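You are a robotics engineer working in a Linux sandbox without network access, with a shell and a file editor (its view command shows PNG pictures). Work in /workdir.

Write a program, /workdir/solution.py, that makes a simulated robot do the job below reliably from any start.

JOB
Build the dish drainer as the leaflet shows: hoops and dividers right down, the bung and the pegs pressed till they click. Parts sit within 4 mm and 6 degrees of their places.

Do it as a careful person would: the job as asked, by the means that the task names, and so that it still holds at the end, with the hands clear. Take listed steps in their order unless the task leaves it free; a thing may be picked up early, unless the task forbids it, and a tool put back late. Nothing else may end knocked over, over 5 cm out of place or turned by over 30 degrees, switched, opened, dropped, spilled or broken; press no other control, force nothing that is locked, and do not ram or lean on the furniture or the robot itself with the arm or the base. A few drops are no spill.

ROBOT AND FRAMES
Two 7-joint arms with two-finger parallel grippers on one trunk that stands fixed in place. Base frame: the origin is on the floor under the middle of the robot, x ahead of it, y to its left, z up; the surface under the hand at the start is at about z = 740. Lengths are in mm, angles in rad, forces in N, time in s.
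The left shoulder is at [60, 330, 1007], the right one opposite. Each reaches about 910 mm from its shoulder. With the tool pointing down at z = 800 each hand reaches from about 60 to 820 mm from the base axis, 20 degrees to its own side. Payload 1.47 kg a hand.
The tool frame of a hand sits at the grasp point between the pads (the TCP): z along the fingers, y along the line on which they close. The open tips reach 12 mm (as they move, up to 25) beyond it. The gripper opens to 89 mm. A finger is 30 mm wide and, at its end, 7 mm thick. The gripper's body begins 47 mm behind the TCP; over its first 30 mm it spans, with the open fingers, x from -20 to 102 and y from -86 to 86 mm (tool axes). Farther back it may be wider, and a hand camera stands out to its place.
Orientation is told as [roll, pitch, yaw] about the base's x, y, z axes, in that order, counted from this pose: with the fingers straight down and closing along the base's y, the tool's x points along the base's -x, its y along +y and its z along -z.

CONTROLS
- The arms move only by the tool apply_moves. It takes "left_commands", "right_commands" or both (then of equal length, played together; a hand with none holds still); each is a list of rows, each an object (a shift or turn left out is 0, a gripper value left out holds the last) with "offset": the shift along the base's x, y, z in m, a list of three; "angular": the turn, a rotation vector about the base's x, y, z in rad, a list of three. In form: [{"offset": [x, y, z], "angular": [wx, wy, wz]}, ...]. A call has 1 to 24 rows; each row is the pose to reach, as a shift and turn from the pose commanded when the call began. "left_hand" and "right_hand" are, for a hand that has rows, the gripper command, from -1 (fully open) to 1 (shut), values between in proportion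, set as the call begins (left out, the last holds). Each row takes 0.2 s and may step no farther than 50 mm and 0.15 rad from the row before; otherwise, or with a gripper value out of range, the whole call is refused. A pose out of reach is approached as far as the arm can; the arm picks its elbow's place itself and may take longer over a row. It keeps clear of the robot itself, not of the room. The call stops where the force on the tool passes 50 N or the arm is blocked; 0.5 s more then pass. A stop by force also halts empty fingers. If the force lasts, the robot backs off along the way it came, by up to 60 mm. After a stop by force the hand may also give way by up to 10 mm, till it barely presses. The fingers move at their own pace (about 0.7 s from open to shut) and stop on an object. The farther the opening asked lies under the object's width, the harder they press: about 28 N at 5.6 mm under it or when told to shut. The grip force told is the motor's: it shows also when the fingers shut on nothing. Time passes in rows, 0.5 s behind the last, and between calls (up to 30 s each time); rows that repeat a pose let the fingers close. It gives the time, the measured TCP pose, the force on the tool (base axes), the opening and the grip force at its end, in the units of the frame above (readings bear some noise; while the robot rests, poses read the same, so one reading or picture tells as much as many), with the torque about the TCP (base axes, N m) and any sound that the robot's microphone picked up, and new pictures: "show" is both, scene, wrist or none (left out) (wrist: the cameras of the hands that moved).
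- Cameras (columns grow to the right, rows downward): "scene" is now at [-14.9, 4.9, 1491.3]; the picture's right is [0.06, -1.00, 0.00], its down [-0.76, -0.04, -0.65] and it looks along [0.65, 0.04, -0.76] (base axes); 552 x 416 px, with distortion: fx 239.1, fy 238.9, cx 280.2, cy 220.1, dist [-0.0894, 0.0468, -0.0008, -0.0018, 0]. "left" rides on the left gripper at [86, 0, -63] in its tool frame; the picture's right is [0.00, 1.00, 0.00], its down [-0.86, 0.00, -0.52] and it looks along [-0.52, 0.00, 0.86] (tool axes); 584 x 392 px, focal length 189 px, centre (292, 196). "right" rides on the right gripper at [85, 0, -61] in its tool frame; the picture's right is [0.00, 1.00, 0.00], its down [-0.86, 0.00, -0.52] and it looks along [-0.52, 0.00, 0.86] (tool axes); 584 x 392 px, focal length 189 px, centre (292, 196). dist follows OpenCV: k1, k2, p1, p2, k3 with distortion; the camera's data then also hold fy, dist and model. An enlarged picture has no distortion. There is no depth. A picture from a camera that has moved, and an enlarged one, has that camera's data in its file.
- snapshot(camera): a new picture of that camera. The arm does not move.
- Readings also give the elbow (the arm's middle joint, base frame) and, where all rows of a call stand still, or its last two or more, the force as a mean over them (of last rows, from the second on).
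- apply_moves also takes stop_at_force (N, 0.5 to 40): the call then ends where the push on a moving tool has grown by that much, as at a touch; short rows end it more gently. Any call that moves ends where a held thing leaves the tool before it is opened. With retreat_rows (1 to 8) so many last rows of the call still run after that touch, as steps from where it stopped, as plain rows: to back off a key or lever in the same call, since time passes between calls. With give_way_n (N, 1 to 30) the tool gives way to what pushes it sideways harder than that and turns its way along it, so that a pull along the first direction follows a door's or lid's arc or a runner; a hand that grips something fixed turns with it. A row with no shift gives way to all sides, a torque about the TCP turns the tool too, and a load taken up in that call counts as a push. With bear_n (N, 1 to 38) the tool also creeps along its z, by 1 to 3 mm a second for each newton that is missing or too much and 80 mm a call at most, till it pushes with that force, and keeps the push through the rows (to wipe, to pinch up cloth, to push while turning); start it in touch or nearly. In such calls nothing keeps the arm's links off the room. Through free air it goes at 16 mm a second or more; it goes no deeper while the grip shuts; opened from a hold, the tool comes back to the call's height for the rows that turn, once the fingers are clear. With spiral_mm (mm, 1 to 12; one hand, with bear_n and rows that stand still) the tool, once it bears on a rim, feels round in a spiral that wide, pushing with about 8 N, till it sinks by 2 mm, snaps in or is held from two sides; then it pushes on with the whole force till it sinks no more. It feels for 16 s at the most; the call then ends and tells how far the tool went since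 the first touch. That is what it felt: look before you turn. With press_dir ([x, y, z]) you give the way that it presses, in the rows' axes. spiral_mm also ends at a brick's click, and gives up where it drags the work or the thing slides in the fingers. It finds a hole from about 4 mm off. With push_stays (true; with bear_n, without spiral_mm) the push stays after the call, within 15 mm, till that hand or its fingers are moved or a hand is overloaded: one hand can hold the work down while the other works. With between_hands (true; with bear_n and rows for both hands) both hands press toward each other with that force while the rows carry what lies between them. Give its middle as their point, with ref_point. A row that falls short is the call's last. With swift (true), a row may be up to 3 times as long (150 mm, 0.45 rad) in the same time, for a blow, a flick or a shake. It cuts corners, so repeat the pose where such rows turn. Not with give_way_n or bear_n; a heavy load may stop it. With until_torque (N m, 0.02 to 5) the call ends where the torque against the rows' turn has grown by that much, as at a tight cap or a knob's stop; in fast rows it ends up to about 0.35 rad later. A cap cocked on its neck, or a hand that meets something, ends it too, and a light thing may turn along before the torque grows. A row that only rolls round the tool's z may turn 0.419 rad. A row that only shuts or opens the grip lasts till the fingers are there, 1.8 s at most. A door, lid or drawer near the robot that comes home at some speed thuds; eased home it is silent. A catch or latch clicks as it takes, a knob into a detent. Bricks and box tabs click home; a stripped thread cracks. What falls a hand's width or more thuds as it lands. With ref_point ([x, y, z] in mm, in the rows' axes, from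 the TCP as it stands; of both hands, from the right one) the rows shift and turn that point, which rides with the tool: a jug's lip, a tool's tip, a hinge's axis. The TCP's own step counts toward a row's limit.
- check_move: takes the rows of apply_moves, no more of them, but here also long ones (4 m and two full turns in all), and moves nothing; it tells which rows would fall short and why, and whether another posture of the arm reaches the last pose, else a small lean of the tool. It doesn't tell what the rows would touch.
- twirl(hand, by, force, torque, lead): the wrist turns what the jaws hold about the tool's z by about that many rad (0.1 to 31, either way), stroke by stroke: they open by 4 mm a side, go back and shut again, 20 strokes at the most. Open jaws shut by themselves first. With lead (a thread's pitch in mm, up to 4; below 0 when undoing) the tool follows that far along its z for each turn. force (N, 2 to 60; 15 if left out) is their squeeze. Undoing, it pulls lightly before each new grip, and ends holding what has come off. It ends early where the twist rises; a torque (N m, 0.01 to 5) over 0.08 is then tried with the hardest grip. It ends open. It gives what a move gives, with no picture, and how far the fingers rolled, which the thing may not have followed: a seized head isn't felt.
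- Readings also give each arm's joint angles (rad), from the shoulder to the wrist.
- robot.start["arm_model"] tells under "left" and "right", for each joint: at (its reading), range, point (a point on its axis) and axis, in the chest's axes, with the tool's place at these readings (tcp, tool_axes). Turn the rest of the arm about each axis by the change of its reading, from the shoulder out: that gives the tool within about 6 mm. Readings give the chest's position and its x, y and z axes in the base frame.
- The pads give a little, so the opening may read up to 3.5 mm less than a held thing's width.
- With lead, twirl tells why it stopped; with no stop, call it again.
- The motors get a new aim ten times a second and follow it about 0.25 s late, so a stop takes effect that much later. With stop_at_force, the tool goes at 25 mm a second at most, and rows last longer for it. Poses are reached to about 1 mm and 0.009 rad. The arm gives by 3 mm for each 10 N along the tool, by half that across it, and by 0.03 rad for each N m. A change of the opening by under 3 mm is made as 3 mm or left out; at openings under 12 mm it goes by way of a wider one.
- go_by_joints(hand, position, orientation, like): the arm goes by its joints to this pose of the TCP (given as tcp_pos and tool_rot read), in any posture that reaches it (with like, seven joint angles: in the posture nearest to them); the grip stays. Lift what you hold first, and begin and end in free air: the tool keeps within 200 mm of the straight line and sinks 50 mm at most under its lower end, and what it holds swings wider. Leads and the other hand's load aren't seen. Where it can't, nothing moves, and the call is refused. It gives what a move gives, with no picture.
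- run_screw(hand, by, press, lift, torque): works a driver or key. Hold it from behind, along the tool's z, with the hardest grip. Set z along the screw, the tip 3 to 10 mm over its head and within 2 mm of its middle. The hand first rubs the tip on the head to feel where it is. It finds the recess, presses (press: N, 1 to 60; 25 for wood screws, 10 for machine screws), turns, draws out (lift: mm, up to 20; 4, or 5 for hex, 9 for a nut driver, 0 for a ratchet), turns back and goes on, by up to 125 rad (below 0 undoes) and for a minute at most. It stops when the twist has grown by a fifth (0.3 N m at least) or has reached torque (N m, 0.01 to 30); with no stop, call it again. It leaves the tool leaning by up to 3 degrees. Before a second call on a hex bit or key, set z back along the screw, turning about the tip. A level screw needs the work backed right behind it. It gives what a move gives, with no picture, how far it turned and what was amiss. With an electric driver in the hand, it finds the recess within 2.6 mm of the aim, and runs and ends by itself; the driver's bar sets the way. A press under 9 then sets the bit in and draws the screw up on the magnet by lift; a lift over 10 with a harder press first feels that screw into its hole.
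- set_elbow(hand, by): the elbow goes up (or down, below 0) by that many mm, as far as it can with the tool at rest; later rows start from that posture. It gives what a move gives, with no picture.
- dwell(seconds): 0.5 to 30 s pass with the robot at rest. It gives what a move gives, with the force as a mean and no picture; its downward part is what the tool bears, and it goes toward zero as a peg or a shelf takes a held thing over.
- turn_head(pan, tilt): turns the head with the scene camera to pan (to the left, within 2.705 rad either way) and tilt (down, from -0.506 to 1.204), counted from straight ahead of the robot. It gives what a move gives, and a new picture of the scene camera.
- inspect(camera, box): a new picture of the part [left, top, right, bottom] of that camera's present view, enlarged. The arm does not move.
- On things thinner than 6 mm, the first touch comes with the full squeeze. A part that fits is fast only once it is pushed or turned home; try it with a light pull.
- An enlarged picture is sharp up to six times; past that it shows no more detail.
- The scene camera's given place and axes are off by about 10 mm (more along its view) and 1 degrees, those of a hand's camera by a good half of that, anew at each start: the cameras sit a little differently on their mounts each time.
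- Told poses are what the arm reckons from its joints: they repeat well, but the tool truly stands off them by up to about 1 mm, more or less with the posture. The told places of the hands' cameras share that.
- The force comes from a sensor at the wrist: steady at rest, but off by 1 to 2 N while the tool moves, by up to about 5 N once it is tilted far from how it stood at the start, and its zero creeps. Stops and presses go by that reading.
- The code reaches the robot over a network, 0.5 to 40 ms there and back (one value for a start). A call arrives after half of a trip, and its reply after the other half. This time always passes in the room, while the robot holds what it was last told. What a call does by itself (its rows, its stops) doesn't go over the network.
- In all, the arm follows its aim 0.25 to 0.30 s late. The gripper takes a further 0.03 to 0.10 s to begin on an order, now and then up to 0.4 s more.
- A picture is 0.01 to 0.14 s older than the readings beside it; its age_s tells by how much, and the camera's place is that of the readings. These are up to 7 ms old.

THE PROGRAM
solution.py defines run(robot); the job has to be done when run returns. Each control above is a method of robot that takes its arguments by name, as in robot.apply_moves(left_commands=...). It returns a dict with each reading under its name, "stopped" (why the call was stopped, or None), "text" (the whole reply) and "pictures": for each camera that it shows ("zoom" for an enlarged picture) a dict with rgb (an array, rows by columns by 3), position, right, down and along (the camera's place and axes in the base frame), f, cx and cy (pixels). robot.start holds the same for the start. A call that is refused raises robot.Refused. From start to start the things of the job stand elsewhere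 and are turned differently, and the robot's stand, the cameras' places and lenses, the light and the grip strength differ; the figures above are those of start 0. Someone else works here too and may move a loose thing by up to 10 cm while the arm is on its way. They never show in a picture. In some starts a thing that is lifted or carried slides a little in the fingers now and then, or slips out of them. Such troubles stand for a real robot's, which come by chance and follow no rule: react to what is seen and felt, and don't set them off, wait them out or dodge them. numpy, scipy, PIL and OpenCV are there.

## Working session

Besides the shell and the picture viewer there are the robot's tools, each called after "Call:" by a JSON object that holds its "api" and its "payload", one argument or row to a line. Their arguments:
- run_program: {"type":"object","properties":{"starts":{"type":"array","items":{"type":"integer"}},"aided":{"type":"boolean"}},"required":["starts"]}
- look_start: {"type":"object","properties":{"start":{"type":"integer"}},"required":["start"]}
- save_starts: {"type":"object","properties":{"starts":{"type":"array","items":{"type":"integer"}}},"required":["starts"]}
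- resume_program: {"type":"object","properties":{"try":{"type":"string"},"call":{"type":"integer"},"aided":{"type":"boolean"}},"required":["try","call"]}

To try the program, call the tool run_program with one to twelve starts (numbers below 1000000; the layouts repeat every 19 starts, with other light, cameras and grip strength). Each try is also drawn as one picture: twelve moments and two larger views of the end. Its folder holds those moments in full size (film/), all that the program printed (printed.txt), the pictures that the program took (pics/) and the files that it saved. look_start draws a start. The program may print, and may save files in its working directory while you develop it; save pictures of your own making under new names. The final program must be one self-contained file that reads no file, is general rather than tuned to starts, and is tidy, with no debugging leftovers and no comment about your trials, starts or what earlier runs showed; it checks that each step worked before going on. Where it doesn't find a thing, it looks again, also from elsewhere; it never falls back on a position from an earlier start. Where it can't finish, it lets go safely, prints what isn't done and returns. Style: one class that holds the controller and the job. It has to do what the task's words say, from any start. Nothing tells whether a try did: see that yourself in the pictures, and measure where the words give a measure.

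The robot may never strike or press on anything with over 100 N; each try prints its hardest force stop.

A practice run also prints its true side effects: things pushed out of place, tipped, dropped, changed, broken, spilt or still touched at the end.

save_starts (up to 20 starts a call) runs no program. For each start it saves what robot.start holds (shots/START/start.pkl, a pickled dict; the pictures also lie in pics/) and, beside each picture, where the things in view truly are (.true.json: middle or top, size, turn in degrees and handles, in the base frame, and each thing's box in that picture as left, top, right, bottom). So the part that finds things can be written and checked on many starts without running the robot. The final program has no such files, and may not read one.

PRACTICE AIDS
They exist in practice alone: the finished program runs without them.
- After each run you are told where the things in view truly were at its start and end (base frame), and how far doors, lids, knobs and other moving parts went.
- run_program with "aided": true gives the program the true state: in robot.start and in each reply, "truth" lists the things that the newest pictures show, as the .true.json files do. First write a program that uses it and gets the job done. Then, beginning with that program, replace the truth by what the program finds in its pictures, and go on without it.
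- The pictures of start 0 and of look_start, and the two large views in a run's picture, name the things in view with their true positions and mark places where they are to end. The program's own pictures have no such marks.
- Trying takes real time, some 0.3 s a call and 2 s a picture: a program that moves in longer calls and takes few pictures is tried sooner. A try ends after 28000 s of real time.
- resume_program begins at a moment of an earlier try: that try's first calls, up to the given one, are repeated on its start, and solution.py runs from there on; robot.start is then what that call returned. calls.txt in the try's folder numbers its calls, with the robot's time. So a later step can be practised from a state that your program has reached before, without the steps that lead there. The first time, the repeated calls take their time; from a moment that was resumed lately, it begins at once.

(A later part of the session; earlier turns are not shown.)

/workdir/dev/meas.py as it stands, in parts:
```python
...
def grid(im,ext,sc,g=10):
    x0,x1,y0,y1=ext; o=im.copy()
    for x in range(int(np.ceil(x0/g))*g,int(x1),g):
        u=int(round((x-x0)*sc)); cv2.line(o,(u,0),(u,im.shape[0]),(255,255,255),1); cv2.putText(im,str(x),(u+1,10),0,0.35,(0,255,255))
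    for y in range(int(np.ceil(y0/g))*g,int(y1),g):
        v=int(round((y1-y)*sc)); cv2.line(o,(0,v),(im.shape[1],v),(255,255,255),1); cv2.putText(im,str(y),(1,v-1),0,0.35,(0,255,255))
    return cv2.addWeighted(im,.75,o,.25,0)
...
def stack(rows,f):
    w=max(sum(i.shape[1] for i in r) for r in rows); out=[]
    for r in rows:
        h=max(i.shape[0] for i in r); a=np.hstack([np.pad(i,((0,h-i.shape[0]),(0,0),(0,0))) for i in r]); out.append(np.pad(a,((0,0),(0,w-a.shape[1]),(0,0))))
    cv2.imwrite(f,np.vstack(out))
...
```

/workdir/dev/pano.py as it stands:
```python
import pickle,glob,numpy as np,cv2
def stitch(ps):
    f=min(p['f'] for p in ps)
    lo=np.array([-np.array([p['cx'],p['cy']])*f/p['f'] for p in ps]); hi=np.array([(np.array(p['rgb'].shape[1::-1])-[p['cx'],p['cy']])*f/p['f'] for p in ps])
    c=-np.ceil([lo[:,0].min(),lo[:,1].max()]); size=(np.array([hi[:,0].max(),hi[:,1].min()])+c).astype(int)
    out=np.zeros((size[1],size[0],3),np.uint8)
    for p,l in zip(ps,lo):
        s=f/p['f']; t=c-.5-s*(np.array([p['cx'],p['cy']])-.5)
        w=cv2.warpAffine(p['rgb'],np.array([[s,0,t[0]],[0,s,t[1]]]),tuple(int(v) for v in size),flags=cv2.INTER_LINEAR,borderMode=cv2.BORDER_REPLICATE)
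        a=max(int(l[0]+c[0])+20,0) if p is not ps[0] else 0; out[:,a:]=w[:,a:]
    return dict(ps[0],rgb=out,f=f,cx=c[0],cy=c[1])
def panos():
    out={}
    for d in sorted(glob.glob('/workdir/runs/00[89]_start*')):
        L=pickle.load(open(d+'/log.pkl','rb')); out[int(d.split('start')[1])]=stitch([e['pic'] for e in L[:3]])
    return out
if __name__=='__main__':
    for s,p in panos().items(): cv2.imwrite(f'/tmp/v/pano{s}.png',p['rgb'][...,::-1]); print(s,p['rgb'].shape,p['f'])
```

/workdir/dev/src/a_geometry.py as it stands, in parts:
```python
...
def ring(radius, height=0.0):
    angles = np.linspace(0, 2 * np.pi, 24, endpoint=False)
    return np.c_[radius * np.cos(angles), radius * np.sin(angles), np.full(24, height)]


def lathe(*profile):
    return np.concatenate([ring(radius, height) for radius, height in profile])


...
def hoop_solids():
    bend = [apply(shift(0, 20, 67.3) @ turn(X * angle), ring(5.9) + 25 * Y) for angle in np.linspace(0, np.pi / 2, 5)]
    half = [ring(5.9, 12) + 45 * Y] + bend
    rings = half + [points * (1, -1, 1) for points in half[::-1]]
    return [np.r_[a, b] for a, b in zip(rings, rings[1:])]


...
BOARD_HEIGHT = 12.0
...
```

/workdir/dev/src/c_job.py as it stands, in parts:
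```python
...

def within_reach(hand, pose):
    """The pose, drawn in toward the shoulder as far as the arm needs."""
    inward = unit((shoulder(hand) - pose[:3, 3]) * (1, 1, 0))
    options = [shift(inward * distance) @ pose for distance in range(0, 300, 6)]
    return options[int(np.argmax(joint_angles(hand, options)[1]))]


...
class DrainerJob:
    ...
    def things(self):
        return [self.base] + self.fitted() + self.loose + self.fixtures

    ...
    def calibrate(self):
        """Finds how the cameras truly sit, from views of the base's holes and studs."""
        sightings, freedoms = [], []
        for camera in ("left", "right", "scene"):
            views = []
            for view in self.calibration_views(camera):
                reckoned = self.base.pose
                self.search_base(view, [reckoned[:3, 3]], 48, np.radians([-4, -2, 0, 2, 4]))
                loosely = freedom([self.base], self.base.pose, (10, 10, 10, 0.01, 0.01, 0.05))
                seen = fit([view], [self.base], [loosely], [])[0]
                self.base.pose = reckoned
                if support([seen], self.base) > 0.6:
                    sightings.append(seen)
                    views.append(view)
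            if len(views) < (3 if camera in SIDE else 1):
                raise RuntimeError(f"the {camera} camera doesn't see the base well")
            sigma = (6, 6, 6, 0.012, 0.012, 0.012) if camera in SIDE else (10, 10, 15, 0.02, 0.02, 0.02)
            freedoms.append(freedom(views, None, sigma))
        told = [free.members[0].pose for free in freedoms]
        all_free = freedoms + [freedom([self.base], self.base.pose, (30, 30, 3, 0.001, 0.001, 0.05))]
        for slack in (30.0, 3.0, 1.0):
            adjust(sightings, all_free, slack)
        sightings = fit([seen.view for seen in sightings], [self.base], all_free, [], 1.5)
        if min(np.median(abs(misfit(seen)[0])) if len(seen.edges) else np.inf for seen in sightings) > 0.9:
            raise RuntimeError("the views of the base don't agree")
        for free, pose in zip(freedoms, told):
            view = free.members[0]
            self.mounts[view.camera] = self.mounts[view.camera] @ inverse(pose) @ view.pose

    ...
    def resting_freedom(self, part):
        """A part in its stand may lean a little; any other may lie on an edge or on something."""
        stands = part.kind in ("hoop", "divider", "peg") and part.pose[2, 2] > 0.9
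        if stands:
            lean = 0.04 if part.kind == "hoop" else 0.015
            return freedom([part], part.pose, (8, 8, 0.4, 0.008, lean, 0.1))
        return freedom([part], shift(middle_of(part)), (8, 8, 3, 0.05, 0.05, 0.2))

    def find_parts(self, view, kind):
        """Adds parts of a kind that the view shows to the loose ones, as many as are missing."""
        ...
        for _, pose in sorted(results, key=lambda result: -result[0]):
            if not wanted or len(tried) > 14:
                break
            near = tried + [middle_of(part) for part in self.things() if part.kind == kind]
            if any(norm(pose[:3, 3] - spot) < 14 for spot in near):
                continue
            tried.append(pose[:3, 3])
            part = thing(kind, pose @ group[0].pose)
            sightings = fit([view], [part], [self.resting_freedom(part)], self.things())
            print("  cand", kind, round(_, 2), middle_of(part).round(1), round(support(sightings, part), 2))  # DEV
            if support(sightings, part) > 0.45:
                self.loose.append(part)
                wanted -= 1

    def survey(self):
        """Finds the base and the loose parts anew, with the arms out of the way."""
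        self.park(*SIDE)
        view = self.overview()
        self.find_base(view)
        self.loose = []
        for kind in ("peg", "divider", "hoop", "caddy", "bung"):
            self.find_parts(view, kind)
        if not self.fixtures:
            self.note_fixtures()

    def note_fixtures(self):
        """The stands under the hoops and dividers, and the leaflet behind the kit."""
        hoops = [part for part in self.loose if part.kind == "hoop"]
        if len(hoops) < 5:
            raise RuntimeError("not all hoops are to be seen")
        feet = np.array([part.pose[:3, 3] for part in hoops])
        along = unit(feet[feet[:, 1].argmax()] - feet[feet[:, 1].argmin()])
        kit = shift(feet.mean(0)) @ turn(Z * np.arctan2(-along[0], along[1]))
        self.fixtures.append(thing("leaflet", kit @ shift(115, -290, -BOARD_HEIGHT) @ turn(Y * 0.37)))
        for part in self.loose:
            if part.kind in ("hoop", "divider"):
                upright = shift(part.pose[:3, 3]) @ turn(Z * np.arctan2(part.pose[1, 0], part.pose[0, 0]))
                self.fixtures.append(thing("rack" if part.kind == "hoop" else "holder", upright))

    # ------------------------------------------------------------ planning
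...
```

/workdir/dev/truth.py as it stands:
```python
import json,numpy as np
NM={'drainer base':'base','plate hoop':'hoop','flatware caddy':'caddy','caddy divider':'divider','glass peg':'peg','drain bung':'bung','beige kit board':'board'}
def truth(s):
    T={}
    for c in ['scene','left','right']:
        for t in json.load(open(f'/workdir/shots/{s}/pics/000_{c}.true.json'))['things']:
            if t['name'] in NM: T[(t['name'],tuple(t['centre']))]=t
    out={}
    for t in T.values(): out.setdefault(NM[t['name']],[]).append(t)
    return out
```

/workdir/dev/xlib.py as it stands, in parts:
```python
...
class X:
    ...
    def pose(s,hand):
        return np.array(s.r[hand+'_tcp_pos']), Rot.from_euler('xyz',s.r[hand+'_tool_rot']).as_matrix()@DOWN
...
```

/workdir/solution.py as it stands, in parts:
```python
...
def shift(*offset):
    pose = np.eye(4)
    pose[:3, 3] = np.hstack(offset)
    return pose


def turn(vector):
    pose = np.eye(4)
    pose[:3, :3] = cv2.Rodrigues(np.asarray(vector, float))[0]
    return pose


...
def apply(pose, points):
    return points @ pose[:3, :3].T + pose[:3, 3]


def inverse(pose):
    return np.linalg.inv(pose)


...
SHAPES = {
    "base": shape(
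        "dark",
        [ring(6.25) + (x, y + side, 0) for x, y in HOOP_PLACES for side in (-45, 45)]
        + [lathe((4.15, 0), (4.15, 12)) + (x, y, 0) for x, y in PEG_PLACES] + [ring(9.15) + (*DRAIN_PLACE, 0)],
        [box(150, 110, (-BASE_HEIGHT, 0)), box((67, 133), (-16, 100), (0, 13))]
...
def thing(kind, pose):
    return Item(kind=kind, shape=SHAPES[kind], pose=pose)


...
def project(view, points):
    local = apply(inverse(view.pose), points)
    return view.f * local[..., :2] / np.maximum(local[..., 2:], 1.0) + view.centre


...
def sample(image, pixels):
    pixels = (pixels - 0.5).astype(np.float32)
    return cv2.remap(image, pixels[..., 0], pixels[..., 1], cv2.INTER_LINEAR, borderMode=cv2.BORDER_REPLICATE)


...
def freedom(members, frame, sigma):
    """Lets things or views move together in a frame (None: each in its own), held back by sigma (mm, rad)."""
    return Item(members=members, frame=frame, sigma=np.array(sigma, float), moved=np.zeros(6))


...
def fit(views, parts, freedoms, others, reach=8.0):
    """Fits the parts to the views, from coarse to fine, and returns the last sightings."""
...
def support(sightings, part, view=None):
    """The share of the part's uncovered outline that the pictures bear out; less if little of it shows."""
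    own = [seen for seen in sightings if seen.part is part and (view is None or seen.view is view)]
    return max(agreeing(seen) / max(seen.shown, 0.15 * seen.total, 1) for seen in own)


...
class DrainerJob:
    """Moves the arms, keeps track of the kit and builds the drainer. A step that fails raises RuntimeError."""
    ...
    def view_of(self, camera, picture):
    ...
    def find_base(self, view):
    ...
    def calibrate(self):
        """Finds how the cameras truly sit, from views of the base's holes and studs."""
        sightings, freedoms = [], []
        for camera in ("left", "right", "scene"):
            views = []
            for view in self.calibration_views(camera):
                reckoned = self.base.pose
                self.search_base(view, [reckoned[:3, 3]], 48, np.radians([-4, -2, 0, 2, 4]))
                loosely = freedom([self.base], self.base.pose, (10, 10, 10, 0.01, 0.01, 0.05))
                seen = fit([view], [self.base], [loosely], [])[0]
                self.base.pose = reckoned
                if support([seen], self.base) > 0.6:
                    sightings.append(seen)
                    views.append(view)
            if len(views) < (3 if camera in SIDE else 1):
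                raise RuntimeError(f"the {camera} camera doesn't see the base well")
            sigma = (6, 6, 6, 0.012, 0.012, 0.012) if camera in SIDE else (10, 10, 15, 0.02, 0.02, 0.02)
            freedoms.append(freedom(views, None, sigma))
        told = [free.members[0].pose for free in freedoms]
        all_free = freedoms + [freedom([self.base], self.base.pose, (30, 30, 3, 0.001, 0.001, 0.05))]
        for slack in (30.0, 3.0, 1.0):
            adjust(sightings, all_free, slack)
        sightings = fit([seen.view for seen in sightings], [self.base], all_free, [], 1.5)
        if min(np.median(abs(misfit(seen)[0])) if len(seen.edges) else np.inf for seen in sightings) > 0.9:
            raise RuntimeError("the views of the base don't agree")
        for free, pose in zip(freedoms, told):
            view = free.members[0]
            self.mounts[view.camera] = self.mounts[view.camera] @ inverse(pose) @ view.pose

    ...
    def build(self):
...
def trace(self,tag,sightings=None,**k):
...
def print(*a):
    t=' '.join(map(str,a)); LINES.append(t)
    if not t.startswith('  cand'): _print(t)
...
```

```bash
            if costs[i, j] < (best.cost if best else np.inf):
                best = Item(cost=costs[i, j], hand=hand, part=part, grasp=grasps[i], tilt=tilt,
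                            target=target @ turns[j] @ inverse(turns[i]))
        return best

    def choose(self, kind):
        """The open seat farthest from the loose parts, and the plan that fills it most easily."""
        parts = [part for part in self.loose if part.kind == kind]
        if not parts:
            raise RuntimeError(f"no loose {kind} is to be seen")
        store = shoulder("left" if np.mean([part.pose[1, 3] for part in parts]) > self.base.pose[1, 3] else "right")
        seat = max(self.open_seats(kind), key=lambda seat: norm(self.seat_pose(seat)[:3, 3] - store))
        target = self.seat_pose(seat)
        plans = [plan for plan in (self.plan(part, target) for part in parts) if plan]
        if not plans:
            raise RuntimeError(f"no hand can bring a {kind} to its place")
        return seat, min(plans, key=lambda plan: plan.cost + 0.04 * norm(plan.part.pose[:3, 3] - target[:3, 3]))

    # ------------------------------------------------------------ handling a part

    def two_views(self, hand, near, wide):
        """Views by the hand's camera and the scene camera, and the play between the two."""
        views = [self.look(hand, near), self.look("scene", wide)]
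        return views, freedom(views[1:], None, (0.7, 0.7, 0.7, 1e-4, 1e-4, 1e-4))

    def pick(self, plan):
        hand, part, way = plan.hand, plan.part, HANDLING[plan.part.kind]
        self.park(*without(list(SIDE), hand))
        self.fingers(hand, min(way.width + 20 + 0.25 * way.width * (part.kind == "caddy"), 89))
        self.travel(hand, shift(Z * way.lift) @ part.pose @ plan.grasp)
        views, play = self.two_views(hand, bulk_of([part]), bulk_of([part]))
        expected = middle_of(part)
        sightings = fit(views, [part], [self.resting_freedom(part), play], self.things())
        self.trace("look", sightings, expected=expected)  # DEV
        if support(sightings, part, views[0]) < 0.5:
            raise RuntimeError(f"the {part.kind} is not where it was")
        grasp = part.pose @ plan.grasp
        self.move(hand, grasp @ inverse(plan.grasp) @ shift(Z * (way.lift - 12)) @ plan.grasp)
        if self.feel(hand, grasp, 5.0) > 3:
            self.move(hand, shift(Z * way.lift) @ self.tool(hand))
            raise RuntimeError(f"the fingers met something beside the {part.kind}")
        self.fingers(hand, 0)
        self.trace("grip")  # DEV
        if abs(self.gap(hand) + 1 - way.width) > 2.8:
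            self.let_go(hand, way.width + 20, way.lift)
            raise RuntimeError(f"the fingers missed the {part.kind}")
        in_hand = inverse(self.tool(hand)) @ part.pose
        in_hand = shift(-Y * apply(in_hand, Z * way.hold)[1]) @ in_hand
        self.loose = without(self.loose, part)
        self.held = Item(hand=hand, part=part, in_hand=in_hand)
        self.feel(hand, shift(part.pose[:3, 2] * way.lift) @ self.tool(hand), 15.0)
        self.check_held()

    def check_held(self):
        held = self.held
        if self.gap(held.hand) < HANDLING[held.part.kind].width - 3.2:
            self.held = None
            raise RuntimeError(f"the {held.part.kind} slipped out of the fingers")

    def let_go(self, hand, gap, rise):
        self.held = None
        self.fingers(hand, gap)
        self.move(hand, within_reach(hand, shift(Z * rise) @ self.tool(hand)))

    def aim(self, seat):
        """Measures the held part and its seat in the same pictures."""
        hand, part, way = self.held.hand, self.held.part, HANDLING[self.held.part.kind]
        spot = apply(self.seat_pose(seat), corners(box(45, 45, (0, 15))) + Z * (way.entry - 15))
        own = bulk_of([part] + (self.fitted("caddy") if part.kind == "divider" else []))
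        views, play = self.two_views(hand, np.r_[own, spot], np.r_[own, self.base_points()])
        roll = 0.05 if part.kind == "hoop" else 0.012
        pinch = part.pose @ shift(Z * way.hold)
        if part.shape.round:
            pinch = pinch @ turn(Z * np.arctan2(*(self.tool(hand)[:3, 1] @ pinch[:3, :2])[::-1]))
        freedoms = [freedom([part], pinch, (0.4, 4, 4, 0.12, roll, 0.012)), self.base_freedom(2.0), play]
        parts = [part] + self.base_marks()
        if part.kind == "divider":
            parts += self.fitted("caddy")
            freedoms.append(freedom(self.fitted("caddy"), parts[-1].pose, (1, 1, 0.3, 0.003, 0.003, 0.02)))
        sightings = fit(views, parts, freedoms, self.things(), 6.0)
        self.trace("aim", sightings, freedoms=freedoms)  # DEV
        if support(sightings, part) < 0.5:
            raise RuntimeError(f"the {part.kind} is not where it was gripped")
        self.held.in_hand = inverse(self.tool(hand)) @ part.pose

    def tool_over(self, seat, height):
        """The tool's pose that holds the part in line with its seat, that high above it."""
        return nearest_seating(self.seat_pose(seat), self.held.part) @ shift(Z * height) @ inverse(self.held.in_hand)

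    def height_over(self, seat, part):
        return apply(inverse(self.seat_pose(seat)), part.pose[:3, 3])[2]

    def line_up(self, seat):
        """Brings the part's foot just over the mouth of its seat."""
        hand, part, entry = self.held.hand, self.held.part, HANDLING[self.held.part.kind].entry
        self.move(hand, self.tool_over(seat, entry + 2))
        for _ in range(3):
            miss = inverse(nearest_seating(self.seat_pose(seat), part)) @ part.pose
            self.trace("line", miss=miss)  # DEV
            if norm(miss[:2, 3]) < 0.35:
                break
            self.move(hand, shift(-self.seat_pose(seat)[:3, :2] @ apply(inverse(self.seat_pose(seat)), part.pose[:3, 3])[:2]) @ self.tool(hand))

    def press(self, hand):
        """Presses straight down, ever harder, till something clicks; ends with the load taken off."""
        clicked = False
        for force in (24.0, 38.0):
            self.command(hand, [STILL] * 8, bear_n=force, give_way_n=2.0, press_dir=[0.0, 0.0, -1.0])
            clicked = "snap" in str(self.reading.get("heard"))
            self.trace("press")  # DEV
            if clicked:
                break
        self.command(hand, [STILL] * 6, bear_n=2.0, give_way_n=2.0, press_dir=[0.0, 0.0, -1.0])
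        self.trace("unload")  # DEV
        return clicked

    def insert(self, seat):
        hand, part, way = self.held.hand, self.held.part, HANDLING[self.held.part.kind]
        for _ in range(3):
            self.aim(seat)
            self.line_up(seat)
            self.feel(hand, shift(-Z * (self.height_over(seat, part) + 2.5)) @ self.tool(hand), 5.0)
            self.trace("down", height=self.height_over(seat, part))  # DEV
            self.check_held()
            if way.clicks and self.press(hand) or self.height_over(seat, part) < 1.8:
                return
            self.feel(hand, shift(Z * (way.hover - self.height_over(seat, part))) @ self.tool(hand), 15.0)
        raise RuntimeError(f"the {part.kind} doesn't go into its place")

    def check_seated(self, hand, seat, part):
        """Looks whether the part, now let go, sits in its place."""
        own = bulk_of([part])
        views, play = self.two_views(hand, own, np.r_[own, self.base_points()])
        part.pose = nearest_seating(self.seat_pose(seat), part)
        freedoms = [freedom([part], part.pose, (1, 1, 4, 0.03, 0.03, 0.03)), self.base_freedom(2.0), play]
        sightings = fit(views, [part] + self.base_marks(), freedoms, self.things(), 6.0)
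        error = inverse(nearest_seating(self.seat_pose(seat), part)) @ part.pose
        self.trace("check", sightings, miss=error)  # DEV
        if support(sightings, part) < 0.5 or norm(error[:3, 3]) > 2.8 or norm(turn_between(np.eye(4), error)) > 0.09:
            raise RuntimeError(f"the {part.kind} doesn't sit in its place")
        seat.part = part

    def mount(self, kind):
        """Brings one part of a kind from where it lies into its place."""
        seat, plan = self.choose(kind)
        self.trace("plan", plan=plan)  # DEV
        hand, part, way = plan.hand, plan.part, HANDLING[kind]
        self.pick(plan)
        if not self.base_in_place(self.look("scene", self.base_points())):
            raise RuntimeError("the base is not where it was")
        target = nearest_seating(self.seat_pose(seat), thing(kind, plan.target))
        self.travel(hand, target @ shift(Z * way.hover) @ inverse(self.held.in_hand))
        self.check_held()
        self.insert(seat)
        self.let_go(hand, way.width + 11, way.lift)
        self.check_seated(hand, seat, part)

    def build(self):
        for hand in SIDE:
            self.unfold(hand)
        self.find_base(self.overview())
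        self.calibrate()
        self.survey()
        self.trace("survey")  # DEV
        for kind in HANDLING:
            while self.open_seats(kind):
                self.mount(kind)
        self.park(*SIDE)


def run(robot):
    DrainerJob(robot).build()
E
cat > ../build.py <<'E'
import sys,re
src=''.join(open('/workdir/dev/src/'+f).read() for f in ('a_geometry.py','b_vision.py','c_job.py'))
open('/workdir/dev/sol.py','w').write(src)
if len(sys.argv)>1 and sys.argv[1]=='final':
    out=''.join(l for l in src.splitlines(True) if '# DEV' not in l)
else:
    out=src+open('/workdir/dev/devtail.py').read()+''.join(a+'\n' for a in sys.argv[1:])
open('/workdir/solution.py','w').write(out)
E
cat > ../devtail.py <<'E'


# ================================================================ development only
import pickle, time, traceback, copy
np.set_printoptions(precision=1, suppress=True, linewidth=200)
RESUME=None; STOP_AFTER=None
def overlay(sightings):
    ims=[]
    views=[]
    for s in sightings:
        if not among(s.view,views): views.append(s.view)
    for v in views:
        im=np.ascontiguousarray((np.clip(v.image/1.15,0,1)**0.8*255).astype('u1')[...,::-1])
        for s in sightings:
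            if s.view is not v: continue
            P,N=outline(v,[apply(s.part.pose,q) for q in s.part.shape.solids],5)
            for u in project(v,P): cv2.circle(im,(int(np.clip(u[0],-9,9999)),int(np.clip(u[1],-9,9999))),0,(255,128,0),-1)
            if len(s.edges):
                e,n=misfit(s)[:2]
                for u,g in zip(s.edges,abs(e)<.3+2.5*n): cv2.circle(im,(int(u[0]),int(u[1])),1,(0,255,0) if g else (0,0,255),-1)
        ims.append(im)
    h=max(i.shape[0] for i in ims)
    return np.hstack([np.pad(i,((0,h-i.shape[0]),(0,0),(0,0))) for i in ims])
class Tap:
    def __init__(s,robot): s.r=robot; s.start=robot.start; s.Refused=robot.Refused; s.log=[('start',{},s.pack(robot.start))]; s.n=0
    def pack(s,r):
        r=dict(r); r['pictures']={k:dict(p,rgb=cv2.imencode('.png',p['rgb'])[1]) for k,p in (r.get('pictures') or {}).items()}; return r
    def __getattr__(s,name):
        def call(**k):
            r=getattr(s.r,name)(**k); s.n+=1; s.log.append((name,k,s.pack(r)))
            if name not in('inspect','snapshot'):
                if r.get('heard') and 'snap' not in str(r['heard']): print('  HEARD',s.n,r['heard'])
                if r['stopped'] and 'as much as was asked' not in r['stopped']: print('  STOP',s.n,r['stopped'][:150])
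            return r
        return call
LINES=[]
def trace(self,tag,sightings=None,**k):
    n=getattr(self.robot,'n',0); out=[f'{n} t{self.reading["time_s"]:.0f} {tag}']
    if sightings:
        cv2.imwrite(f'{getattr(self.robot,"dir",".")}/v{n:03d}_{tag}.jpg',overlay(sightings))
        out.append(' '.join(f'{s.view.camera[0]}:{s.part.kind[:3]} {agreeing(s)}/{s.shown}' for s in sightings if s.part is sightings[0].part or s.part.kind in('base','caddy')))
    if 'expected' in k: p=sightings[0].part; out.append(f'at {middle_of(p)} d {middle_of(p)-k["expected"]} lean {np.degrees(p.pose[:2,2])}')
    if 'freedoms' in k: out+= [f'{f.moved[:3]}{np.degrees(f.moved[3:])}' if f.frame is not None else f'{f.moved[:3]}' for f in k['freedoms']]
    if 'miss' in k: out.append(f'miss {k["miss"][:3,3]} {np.degrees(turn_between(np.eye(4),k["miss"]))}')
    if 'height' in k: out.append(f'h {k["height"]:.1f}')
    if 'plan' in k:
        p=k['plan']; q=joint_angles(p.hand,[p.part.pose@p.grasp,p.target@p.grasp])[0]
        out.append(f'{p.part.kind} {p.hand} tilt {np.degrees(p.tilt):.0f} cost {p.cost:.0f} q4 {q[:,3].round(2).tolist()} q7 {q[:,6]}')
    if tag in('grip','down','press','unload'):
        h=self.held.hand if self.held else min(SIDE,key=lambda h:self.tool(h)[2,3])
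        out.append(f'p {self.tool(h)[:3,3]} F {self.force(h)} gap {self.gap(h)} g {self.reading[h+"_gripper_force"]} {self.reading.get("heard") or ""}')
    if tag=='survey':
        out.append(f'base {self.base.pose[:3,3]} {np.degrees(np.arctan2(*self.base.pose[1::-1,0])):.1f}')
        for c,m in self.mounts.items():
            d=inverse(CAMERA_MOUNT if c in SIDE else np.eye(4))@m; out.append(f'{c} {d[:3,3]} {np.degrees(turn_between(np.eye(4),d))}')
    if tag in('survey','plan'):
        pickle.dump({k:v for k,v in self.__dict__.items() if k not in('robot',)},open(f'{getattr(self.robot,"dir",".")}/state{n:03d}.pkl','wb'))
    LINES.append(' '.join(out))
    if getattr(self.robot,'verbose',0): print(LINES[-1])
DrainerJob.trace=trace
_print=print
def print(*a):
    t=' '.join(map(str,a)); LINES.append(t)
    if not t.startswith('  cand'): _print(t)
def run(robot):
    tap=Tap(robot); t0=time.time()
    try:
        if RESUME:
            job=DrainerJob.__new__(DrainerJob); job.__dict__.update(pickle.loads(RESUME[0])); job.robot=tap
            for t in job.things(): t.shape=SHAPES[t.kind]
            job.reading=tap.dwell(seconds=0.5); RESUME[1](job)
        else:
            DrainerJob(tap).build()
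    except Exception: print(traceback.format_exc()[-900:])
    print('calls',tap.n,'real',round(time.time()-t0),'cpu',round(time.process_time()))
    pickle.dump(tap.log,open('tape.pkl','wb')); open('trace.txt','w').write('\n'.join(LINES)+'\n')
E
cat > ../t_survey.py <<'E'
import sys,time,pickle,glob
sys.path.insert(0,'/workdir/dev')
exec(open('/workdir/solution.py').read())
print=_print if '-v' in sys.argv else print
from pano import panos
from truth import truth
import xlib
for h in SIDE:
    for k in range(3):
        T=tool_pose((600,100*k,850),0.9*k-.3,0.3*k); q,e=joint_angles(h,T); t,R=xlib.fk(h,q[0])[:2]
        if e[0]: assert norm(t-T[:3,3])<1 and abs(R-T[:3,:3]).max()<0.01,(h,k,t,q)
for s,p in panos().items():
    if len(sys.argv)>1 and sys.argv[1]!='-v' and str(s) not in sys.argv: continue
    L=pickle.load(open(glob.glob(f'/workdir/runs/00[89]_start{s}')[0]+'/log.pkl','rb'))
    job=DrainerJob(Item(start=dict(L[0]['r'],pictures={}))); job.park=lambda *a:0; job.overview=lambda:job.view_of('scene',p)
    t0=time.time(); job.find_base(job.overview()); t1=time.time()
    T=truth(s%19); b=T['base'][0]
    d=shift(b['centre'][:2],774)@turn(Z*np.radians(b['yaw']))@inverse(job.base.pose)
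    job.survey(); t2=time.time()
    err=[(q.kind[0],round(float(min(norm(apply(d,middle_of(q))-t['centre']) for t in T[q.kind])))) for q in job.loose]
    _print(s,'base',job.base.pose[:2,3]-b['centre'][:2],round(np.degrees(turn_between(np.eye(4),d))[2],1),f'{t1-t0:.1f}s {t2-t1:.1f}s',len(err),' '.join(f'{a}{b}' for a,b in err))
E
cd /workdir; python3 dev/build.py; python3 dev/t_survey.py
```

```text
19 base [ 9.3 15. ] 0.4 0.7s 1.1s 13 p5 p4 p3 p7 d17 d4 h6 h5 h5 h3 h6 c9 b5
20 base [12.  -7.9] 0.1 0.7s 1.3s 13 p2 p4 p5 p4 d7 d4 h3 h6 h5 h3 h4 c4 b4
21 base [-2.  -4.7] -0.9 0.7s 1.3s 13 p1 p1 p0 p2 d8 d8 h1 h1 h1 h1 h1 c4 b2
25 base [-18.1  -3.4] 0.3 0.7s 1.4s 13 p5 p3 p4 p6 d12 d14 h6 h5 h5 h5 h5 c9 b6
26 base [-1.2  5.7] 0.2 0.7s 1.4s 13 p3 p2 p3 p3 d1 d2 h2 h2 h2 h3 h2 c7 b3
27 base [  3.9 -18.4] -1.2 0.8s 1.5s 13 p1 p1 p1 p2 d3 d3 h5 h5 h7 h6 h6 c7 b1
30 base [  2.4 -15.3] -0.6 0.8s 1.4s 13 p2 p3 p5 p4 d2 d2 h6 h3 h4 h5 h2 c10 b5
31 base [ 5.2 10.7] -0.6 0.6s 1.4s 13 p4 p4 p2 p4 d10 d12 h9 h7 h10 h6 h11 c10 b4
32 base [-28.1   1.7] -0.5 0.7s 1.3s 13 p3 p5 p4 p4 d9 d9 h3 h3 h4 h5 h4 c11 b4
35 base [-2.6 20.4] -0.3 0.8s 1.4s 13 p3 p4 p7 p6 d6 d8 h4 h5 h5 h4 h4 c16 b324
```

```bash
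cd /workdir; python3 dev/t_survey.py 35 26 -v | grep -v "hoop\|peg"; python3 dev/t_survey.py -v | grep cand | awk '{print $2, $3, $NF}' | sort | awk '{a[$1]=a[$1]" "$2"/"$3} END{for(k in a) print k, a[k]}'
```

```text
  cand divider 0.61 [604.4 227.8 799.6] 0.68
  cand divider 0.61 [607.7 307.1 799.6] 0.69
  cand caddy 0.51 [ 678.6 -267.2  787.6] 0.94
  cand bung 0.38 [ 739.4 -335.5  767. ] 1.0
26 base [-1.2  5.7] 0.2 0.7s 1.4s 13 p3 p2 p3 p3 d1 d2 h2 h2 h2 h3 h2 c7 b3
  cand divider 0.6 [527.2 305.3 799.3] 0.67
  cand divider 0.57 [527.9 386.9 799. ] 0.64
  cand caddy 0.66 [ 727.9 -176.2  779.2] 0.95
  cand bung 0.49 [884.2 -75.6 766.2] 0.47
35 base [-2.6 20.4] -0.3 0.7s 1.4s 13 p3 p4 p7 p6 d6 d8 h4 h5 h5 h4 h4 c16 b324
bung  0.38/1.0 0.49/0.47 0.52/0.97 0.53/1.0 0.55/1.0 0.55/1.0 0.57/1.0 0.6/1.0 0.65/0.96 0.68/0.97
divider  0.57/0.64 0.57/0.69 0.57/0.72 0.59/0.69 0.59/0.71 0.6/0.67 0.6/0.67 0.6/0.88 0.61/0.68 0.61/0.69 0.61/0.87 0.62/0.71 0.62/0.88 0.62/0.88 0.63/0.87 0.64/0.71 0.67/0.74 0.68/0.66 0.7/0.74 0.74/0.71
caddy  0.49/0.87 0.51/0.94 0.56/0.88 0.56/0.97 0.6/0.91 0.61/0.93 0.64/0.88 0.64/0.89 0.66/0.95 0.7/0.93
hoop  0.51/0.88 0.54/0.88 0.55/0.87 0.55/0.88 0.55/0.89 0.56/0.82 0.56/0.82 0.56/0.88 0.57/0.82 0.57/0.84 0.57/0.87 0.57/0.89 0.57/0.91 0.58/0.82 0.58/0.83 0.58/0.84 0.58/0.84 0.58/0.85 0.58/0.87 0.58/0.92 0.58/0.93 0.59/0.84 0.59/0.85 0.59/0.85 0.59/0.86 0.59/0.88 0.6/0.82 0.6/0.84 0.6/0.84 0.6/0.85 0.6/0.86 0.6/0.87 0.61/0.83 0.61/0.84 0.61/0.85 0.61/0.86 0.61/0.86 0.61/0.88 0.61/0.91 0.62/0.8 0.62/0.83 0.62/0.84 0.62/0.87 0.62/0.88 0.63/0.85 0.63/0.85 0.63/0.87 0.63/0.88 0.64/0.82 0.64/0.88
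peg  0.62/1.0 0.65/1.0 0.65/1.0 0.66/1.0 0.67/1.0 0.67/1.0 0.67/1.0 0.68/1.0 0.68/1.0 0.7/1.0 0.7/1.0 0.7/1.0 0.7/1.0 0.7/1.0 0.71/1.0 0.71/1.0 0.71/1.0 0.72/1.0 0.72/1.0 0.72/1.0 0.72/1.0 0.73/1.0 0.73/1.0 0.74/1.0 0.74/1.0 0.75/1.0 0.75/1.0 0.76/1.0 0.76/1.0 0.77/1.0 0.77/1.0 0.77/1.0 0.77/1.0 0.78/1.0 0.78/1.0 0.79/1.0 0.8/1.0 0.8/1.0 0.81/1.0 0.81/1.0
```

```bash
cd /workdir; cat > dev/m3.py <<'E'
import sys,pickle
exec(open('/workdir/solution.py').read()); print=_print
L=pickle.load(open('runs/006_start4/log.pkl','rb'))
H,z,M,yaw=pickle.load(open('dev/ba1.pkl','rb'))
def V(i):
    e=L[i]; job=DrainerJob(Item(start=dict(e['r'],pictures={}))); v=job.view_of(e['cam'],e['pic']); return job,v
def ortho(v,T,ext,sc):
    a,b=np.meshgrid(np.arange(ext[0],ext[1],1/sc),np.arange(ext[3],ext[2],-1/sc))
    im=sample(v.image,project(v,apply(T,np.stack([0*a,a,b],-1)))); im=(np.clip(im/1.1,0,1)**.7*255).astype('u1')[...,::-1].copy()
    import meas; return meas.grid(im,ext,sc,5)
job,v=V(8); base=thing('base',shift(577,16,774)@turn(Z*np.radians(-90.578))); job.base=base; B=base.pose.copy()
job.find_base(v); s=fit([v],[base],[freedom([base],base.pose,(9,9,9,.02,.02,.02))],[]); fix=B@inverse(base.pose); print(support(s,base),fix[:3,3])
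v.pose=fix@v.pose; base.pose=B
h=thing('hoop',B@shift(-117,42,6)); s=fit([v],[h],[freedom([h],h.pose,(1,1,1,.01,.01,.01))],[]); print(support(s,h),(inverse(B)@h.pose)[:3,3])
ims=[ortho(v,h.pose@shift(0,-45,0)@turn(Z*np.pi/2),(-15,15,-10,45),12)]
job,v=V(25); v.pose=fix@v.pose
ims.append(ortho(v,B@shift(0,-110,0)@turn(Z*np.pi/2),(-160,-120,-30,25),12))
job,v=V(3); v.pose=fix@v.pose
ims.append(ortho(v,B@shift(0,-110,0)@turn(Z*np.pi/2),(-160,-120,-30,25),12))
cv2.imwrite('/tmp/m.png',np.hstack(ims))
E
python3 dev/m3.py
```

```text
0.9853658536585366 [ 20.  -16.3   8.4]
1.0 [-117.5   39.1    3.5]
```

View /tmp/m.png

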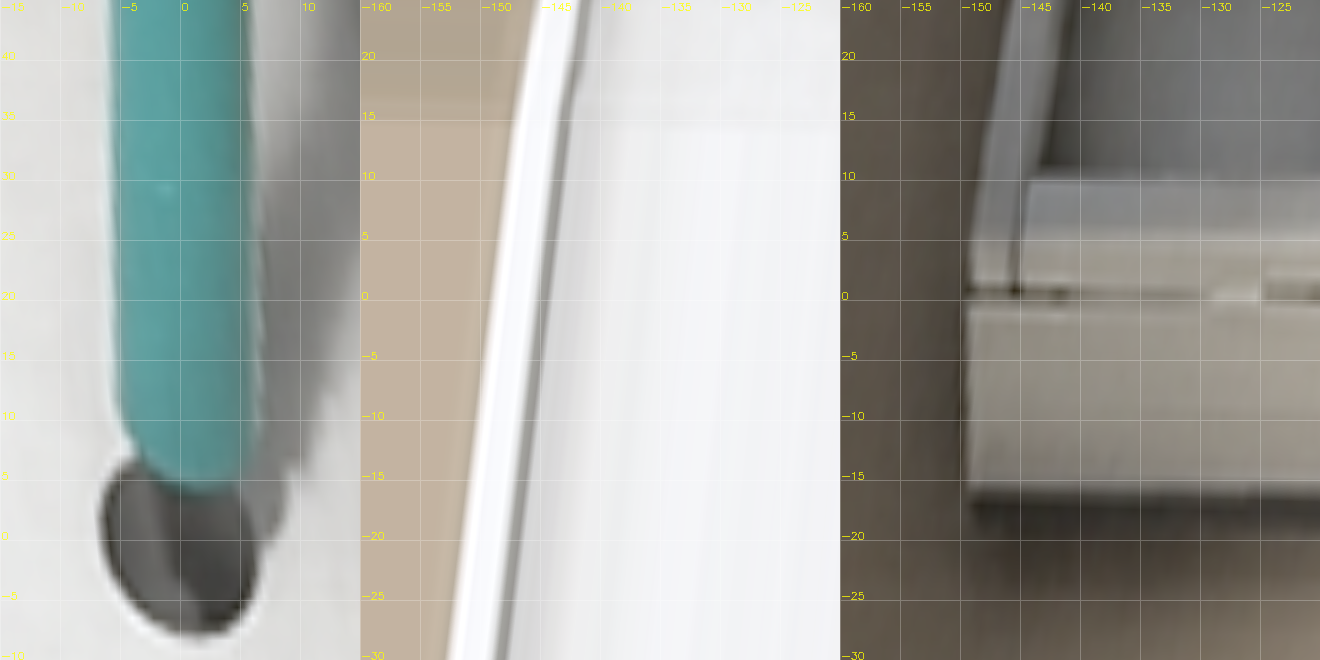

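```bash
cd /workdir; cat > dev/ed.py <<'E'
def sub(f,*pairs):
    p='/workdir/dev/src/'+{'a':'a_geometry.py','b':'b_vision.py','c':'c_job.py','t':'../devtail.py'}[f]; s=open(p).read()
    for a,b in zip(pairs[::2],pairs[1::2]):
        assert s.count(a)==1,(s.count(a),a); s=s.replace(a,b)
    open(p,'w').write(s)
def between(f,start,end,new):
    p='/workdir/dev/src/'+{'a':'a_geometry.py','b':'b_vision.py','c':'c_job.py','t':'../devtail.py'}[f]; s=open(p).read()
    assert s.count(start)==1,(s.count(start),start); a=s.index(start); b=s.index(end,a+len(start)); open(p,'w').write(s[:a]+new+s[b:])
E
cd dev; python3 - <<'E'
from ed import *
sub('a','half = [ring(5.9, 12) + 45 * Y] + bend','half = [lathe((3.5, 0), (5.9, 4)) + 45 * Y] + bend')
sub('c','''            sightings = fit([view], [part], [self.resting_freedom(part)], self.things())
''','''            stand = [] if self.fixtures else stand_under(part)
            sightings = fit([view], [part], [self.resting_freedom(part)], self.things() + stand)
''','support(sightings, part) > 0.45','support(sightings, part) > 0.65',
'''        for kind in ("peg", "divider", "hoop", "caddy", "bung"):
            self.find_parts(view, kind)
        if not self.fixtures:
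            self.note_fixtures()
''','''        for kind in ("peg", "divider", "hoop"):
            self.find_parts(view, kind)
        if not self.fixtures:
            self.note_fixtures()
        for kind in ("caddy", "bung"):
            self.find_parts(view, kind)
''','''        self.fixtures.append(thing("leaflet", kit @ shift(115, -290, -BOARD_HEIGHT) @ turn(Y * 0.37)))
        for part in self.loose:
            if part.kind in ("hoop", "divider"):
                upright = shift(part.pose[:3, 3]) @ turn(Z * np.arctan2(part.pose[1, 0], part.pose[0, 0]))
                self.fixtures.append(thing("rack" if part.kind == "hoop" else "holder", upright))
''','''        self.fixtures = [stand for part in self.loose for stand in stand_under(part)]
        self.fixtures.append(thing("leaflet", kit @ shift(115, -290, -BOARD_HEIGHT) @ turn(Y * 0.37)))
''','''def within_reach(''','''def stand_under(part):
    """The stand that an upright hoop or divider comes in, as a list of one or none."""
    upright = shift(part.pose[:3, 3]) @ turn(Z * np.arctan2(part.pose[1, 0], part.pose[0, 0]))
    return [thing(stand, upright) for kind, stand in (("hoop", "rack"), ("divider", "holder")) if kind == part.kind]


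def within_reach(''')
E
cd ..; python3 dev/build.py; python3 dev/t_survey.py
```

```text
19 base [ 9.3 15. ] 0.4 0.6s 1.0s 13 p5 p4 p3 p7 d4 d3 h6 h5 h5 h3 h6 c9 b5
20 base [12.  -7.9] 0.1 0.5s 1.2s 13 p2 p4 p5 p4 d3 d5 h3 h6 h5 h3 h4 c4 b4
21 base [-2.  -4.7] -0.9 0.5s 1.1s 13 p1 p1 p0 p2 d2 d2 h1 h1 h1 h1 h1 c4 b2
25 base [-18.1  -3.4] 0.3 0.6s 1.2s 13 p5 p3 p4 p6 d3 d3 h6 h5 h5 h5 h5 c9 b6
26 base [-1.2  5.7] 0.2 0.5s 1.1s 13 p3 p2 p3 p3 d2 d2 h3 h2 h2 h2 h2 c7 b3
27 base [  3.9 -18.4] -1.2 0.6s 1.3s 13 p1 p1 p1 p2 d3 d3 h5 h5 h7 h6 h6 c7 b1
30 base [  2.4 -15.3] -0.6 0.5s 1.2s 13 p2 p3 p5 p4 d2 d3 h3 h4 h6 h2 h5 c10 b5
31 base [ 5.2 10.7] -0.6 0.6s 1.2s 13 p4 p4 p2 p4 d4 d6 h7 h9 h6 h11 h10 c10 b4
32 base [-28.1   1.7] -0.5 0.6s 1.2s 13 p3 p5 p4 p4 d2 d3 h3 h4 h4 h5 h3 c11 b4
35 base [-2.6 20.4] -0.3 0.5s 1.2s 13 p3 p4 p7 p6 d4 d5 h4 h4 h5 h5 h4 c16 b5
```

Call:
{"api": "run_program", "payload": {
  "starts": [23]
}}

```text
start 23: the program ran to its end; ended at 28 s after 14 calls; force stops 0; side effects: none; picture: runs/010_start23/film.png
truly, at the start (base frame, mm): drainer base middle [577.0, 16.0, 769.0], turned -91.0 degrees; plate hoop middle [659.0, 220.0, 802.0], turned -91.0 degrees; plate hoop middle [659.0, 263.0, 802.0], turned -91.0 degrees; plate hoop middle [660.0, 306.0, 802.0], turned -91.0 degrees; plate hoop middle [660.0, 349.0, 802.0], turned -91.0 degrees; plate hoop middle [661.0, 392.0, 802.0], turned -91.0 degrees; flatware caddy middle [714.0, -330.0, 792.0], turned 95.0 degrees; caddy divider middle [504.0, 247.0, 800.0], turned -91.0 degrees; caddy divider middle [505.0, 327.0, 800.0], turned -91.0 degrees; glass peg middle [485.0, -183.0, 803.0], turned -91.0 degrees; glass peg middle [484.0, -241.0, 803.0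], turned -91.0 degrees; glass peg middle [484.0, -299.0, 803.0], turned -91.0 degrees; glass peg middle [483.0, -357.0, 803.0], turned -91.0 degrees; drain bung middle [584.0, -394.0, 767.0], turned 77.0 degrees; beige kit board middle [587.0, 16.0, 758.0], turned -91.0 degrees
truly, at the end (base frame, mm): drainer base middle [577.0, 16.0, 769.0], turned -91.0 degrees; plate hoop middle [659.0, 220.0, 802.0], turned -91.0 degrees; plate hoop middle [659.0, 263.0, 802.0], turned -91.0 degrees; plate hoop middle [660.0, 306.0, 802.0], turned -91.0 degrees; plate hoop middle [660.0, 349.0, 802.0], turned -91.0 degrees; plate hoop middle [661.0, 392.0, 802.0], turned -91.0 degrees; flatware caddy middle [714.0, -330.0, 792.0], turned 95.0 degrees; caddy divider middle [504.0, 247.0, 800.0], turned -91.0 degrees; caddy divider middle [505.0, 327.0, 800.0], turned -91.0 degrees; glass peg middle [485.0, -183.0, 803.0], turned -91.0 degrees; glass peg middle [484.0, -241.0, 803.0], turned -91.0 degrees; glass peg middle [484.0, -299.0, 803.0], turned -91.0 degrees; glass peg middle [483.0, -357.0, 803.0], turned -91.0 degrees; drain bung middle [584.0, -394.0, 767.0], turned 77.0 degrees
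Traceback (most recent call last):
  File "solution.py", line 1196, in run
    DrainerJob(tap).build()
    ~~~~~~~~~~~~~~~~~~~~~^^
  File "solution.py", line 1113, in build
    self.calibrate()
    ~~~~~~~~~~~~~~^^
  File "solution.py", line 822, in calibrate
    raise RuntimeError(f"the {camera} camera doesn't see the base well")
RuntimeError: the left camera doesn't see the base well

calls 14 real 28 cpu 2
```

```bash
cd /workdir; wc -l dev/src/* solution.py; cat > dev/replay.py <<'E'
import sys,pickle,os,glob
exec(open('/workdir/solution.py').read()); 
class End(BaseException): pass
class Tape:
    Refused=type('Refused',(Exception,),{})
    def __init__(s,run,at=0):
        s.log=pickle.load(open(glob.glob(f'/workdir/runs/{run}*/tape.pkl')[0],'rb')); s.start=s.unpack(s.log[0][2]); s.n=at; s.dir='/tmp/v/r'; s.verbose=1
        os.makedirs(s.dir,exist_ok=True)
    def unpack(s,r): return dict(r,pictures={k:dict(p,rgb=cv2.imdecode(p['rgb'],1)) for k,p in r['pictures'].items()})
    def __getattr__(s,name):
        def call(**k):
            s.n+=1
            if s.n>=len(s.log) or s.log[s.n][0]!=name or s.log[s.n][1].get('camera')!=k.get('camera'): raise End(f'tape ends/diverges at {s.n}: {name} vs {s.log[s.n][0] if s.n<len(s.log) else None}')
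            return s.unpack(s.log[s.n][2])
        return call
def job_at(run,n):
    t=Tape(run,n); job=DrainerJob.__new__(DrainerJob); job.__dict__.update(pickle.load(open(glob.glob(f'/workdir/runs/{run}*/state{n:03d}.pkl')[0],'rb'))); job.robot=t
    for q in job.things(): q.shape=SHAPES[q.kind]
    return job
print=_print
if __name__=='__main__':
    try: DrainerJob(Tape(sys.argv[1])).build()
    except End as e: print(e)
E
cd dev; python3 - <<'E'
from ed import *
sub('c','''                self.base.pose = reckoned
''','''                self.trace("calib", [seen])  # DEV
                self.base.pose = reckoned
''')
E
cd ..; python3 dev/build.py; python3 dev/replay.py 010 2>&1 | tail -8; cp /tmp/v/r/v014_calib.jpg /tmp/m.jpg
```

```text
   252 dev/src/a_geometry.py
   258 dev/src/b_vision.py
   613 dev/src/c_job.py
  1199 solution.py
  2322 total
14 t28 calib l:bas 345/345
Traceback (most recent call last):
  File "/workdir/dev/replay.py", line 22, in <module>
    try: DrainerJob(Tape(sys.argv[1])).build()
         ~~~~~~~~~~~~~~~~~~~~~~~~~~~~~~~~~~~^^
  File "<string>", line 1114, in build
  File "<string>", line 823, in calibrate
RuntimeError: the left camera doesn't see the base well
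```

View /tmp/m.jpg

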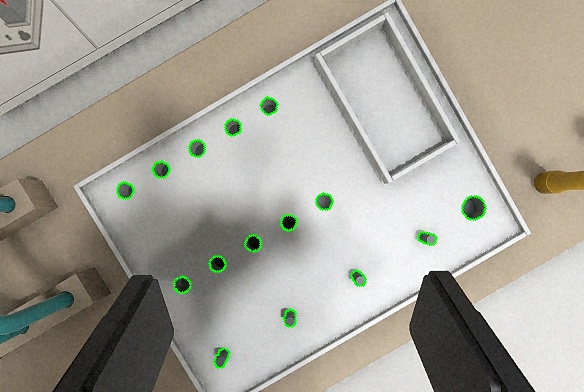

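```bash
cd /workdir/dev; python3 - <<'E'
from ed import *
sub('c','''                self.base.pose = reckoned
                if support([seen], self.base) > 0.6:
                    sightings.append(seen)
                    views.append(view)
''','''                if support([seen], self.base) > 0.6:
                    sightings.append(seen)
                    views.append(view)
                self.base.pose = reckoned
''','if min(np.median(abs','if max(np.median(abs')
E
cd ..; python3 dev/build.py; python3 dev/replay.py 010 2>&1 | tail -8
```

```text
14 t28 calib l:bas 291/293
14 t28 calib l:bas 386/386
14 t28 calib l:bas 378/378
14 t28 calib l:bas 345/345
tape ends/diverges at 15: apply_moves vs None
```

Call:
{"api": "run_program", "payload": {
  "starts": [23]
}}

```text
start 23: the program ran to its end; ended at 53 s after 28 calls; force stops 0; side effects: none; picture: runs/011_start23/film.png
truly, at the start (base frame, mm): drainer base middle [577.0, 16.0, 769.0], turned -91.0 degrees; plate hoop middle [659.0, 220.0, 802.0], turned -91.0 degrees; plate hoop middle [659.0, 263.0, 802.0], turned -91.0 degrees; plate hoop middle [660.0, 306.0, 802.0], turned -91.0 degrees; plate hoop middle [660.0, 349.0, 802.0], turned -91.0 degrees; plate hoop middle [661.0, 392.0, 802.0], turned -91.0 degrees; flatware caddy middle [714.0, -330.0, 792.0], turned 95.0 degrees; caddy divider middle [504.0, 247.0, 800.0], turned -91.0 degrees; caddy divider middle [505.0, 327.0, 800.0], turned -91.0 degrees; glass peg middle [485.0, -183.0, 803.0], turned -91.0 degrees; glass peg middle [484.0, -241.0, 803.0], turned -91.0 degrees; glass peg middle [484.0, -299.0, 803.0], turned -91.0 degrees; glass peg middle [483.0, -357.0, 803.0], turned -91.0 degrees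; drain bung middle [584.0, -394.0, 767.0], turned 77.0 degrees; beige kit board middle [587.0, 16.0, 758.0], turned -91.0 degrees
truly, at the end (base frame, mm): drainer base middle [577.0, 16.0, 769.0], turned -91.0 degrees; plate hoop middle [659.0, 220.0, 802.0], turned -91.0 degrees; plate hoop middle [659.0, 263.0, 802.0], turned -91.0 degrees; plate hoop middle [660.0, 306.0, 802.0], turned -91.0 degrees; plate hoop middle [660.0, 349.0, 802.0], turned -91.0 degrees; plate hoop middle [661.0, 392.0, 802.0], turned -91.0 degrees; flatware caddy middle [714.0, -330.0, 792.0], turned 95.0 degrees; caddy divider middle [504.0, 247.0, 800.0], turned -91.0 degrees; caddy divider middle [505.0, 327.0, 800.0], turned -91.0 degrees; glass peg middle [485.0, -183.0, 803.0], turned -91.0 degrees; glass peg middle [484.0, -241.0, 803.0], turned -91.0 degrees; glass peg middle [484.0, -299.0, 803.0], turned -91.0 degrees; glass peg middle [483.0, -357.0, 803.0], turned -91.0 degrees; drain bung middle [584.0, -394.0, 767.0], turned 77.0 degrees
14 t28 calib l:bas 293/294
14 t28 calib l:bas 386/386
14 t28 calib l:bas 378/378
14 t28 calib l:bas 342/344
24 t53 calib r:bas 317/317
24 t53 calib r:bas 365/365
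24 t53 calib r:bas 341/342
24 t53 calib r:bas 321/321
25 t53 calib s:bas 332/332
Traceback (most recent call last):
  File "solution.py", line 1197, in run
    DrainerJob(tap).build()
    ~~~~~~~~~~~~~~~~~~~~~^^
  File "solution.py", line 1116, in build
    self.trace("survey")  # DEV
    ~~~~~~~~~~^^^^^^^^^^
  File "solution.py", line 1181, in trace
    pickle.dump({k:v for k,v in self.__dict__.items() if k not in('robot',)},open(f'{getattr(self.robot,"dir",".")}/state{n:03d}.pkl','wb'))
                                                                             ~~~~^^^^^^^^^^^^^^^^^^^^^^^^^^^^^^^^^^^^^^^^^^^^^^^^^^^^^^^^^^
FileNotFoundError: [Errno 2] No such file or directory: '<function Tap.__getattr__.<locals>.call at 0x7eff1bf1bce0>/state028.pkl'

calls 28 real 52 cpu 4
```

```bash
cd /workdir/dev; python3 - <<'E'
from ed import *
sub('t','s.n=0\n','s.n=0; s.dir="."; s.verbose=0\n')
E
cd ..; python3 dev/build.py; python3 dev/replay.py 011 2>&1 | tail -4
```

```text
  cand bung 0.65 [ 580.1 -393.1  768.1] 1.0
28 t53 survey base [576.7  16.4 774.8] -91.0 left [-0.1  2.1  4.6] [0.6 0.4 1.1] right [ -0.7  -0.2 -11.6] [-0.2 -0.4  0.3] scene [ -0.3   7.1 -14.7] [-0.1  0.4  0.9]
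28 t53 plan bung right tilt 0 cost 15 q4 [2.01, 2.12] q7 [-1.5 -1.1]
tape ends/diverges at 29: apply_moves vs None
```

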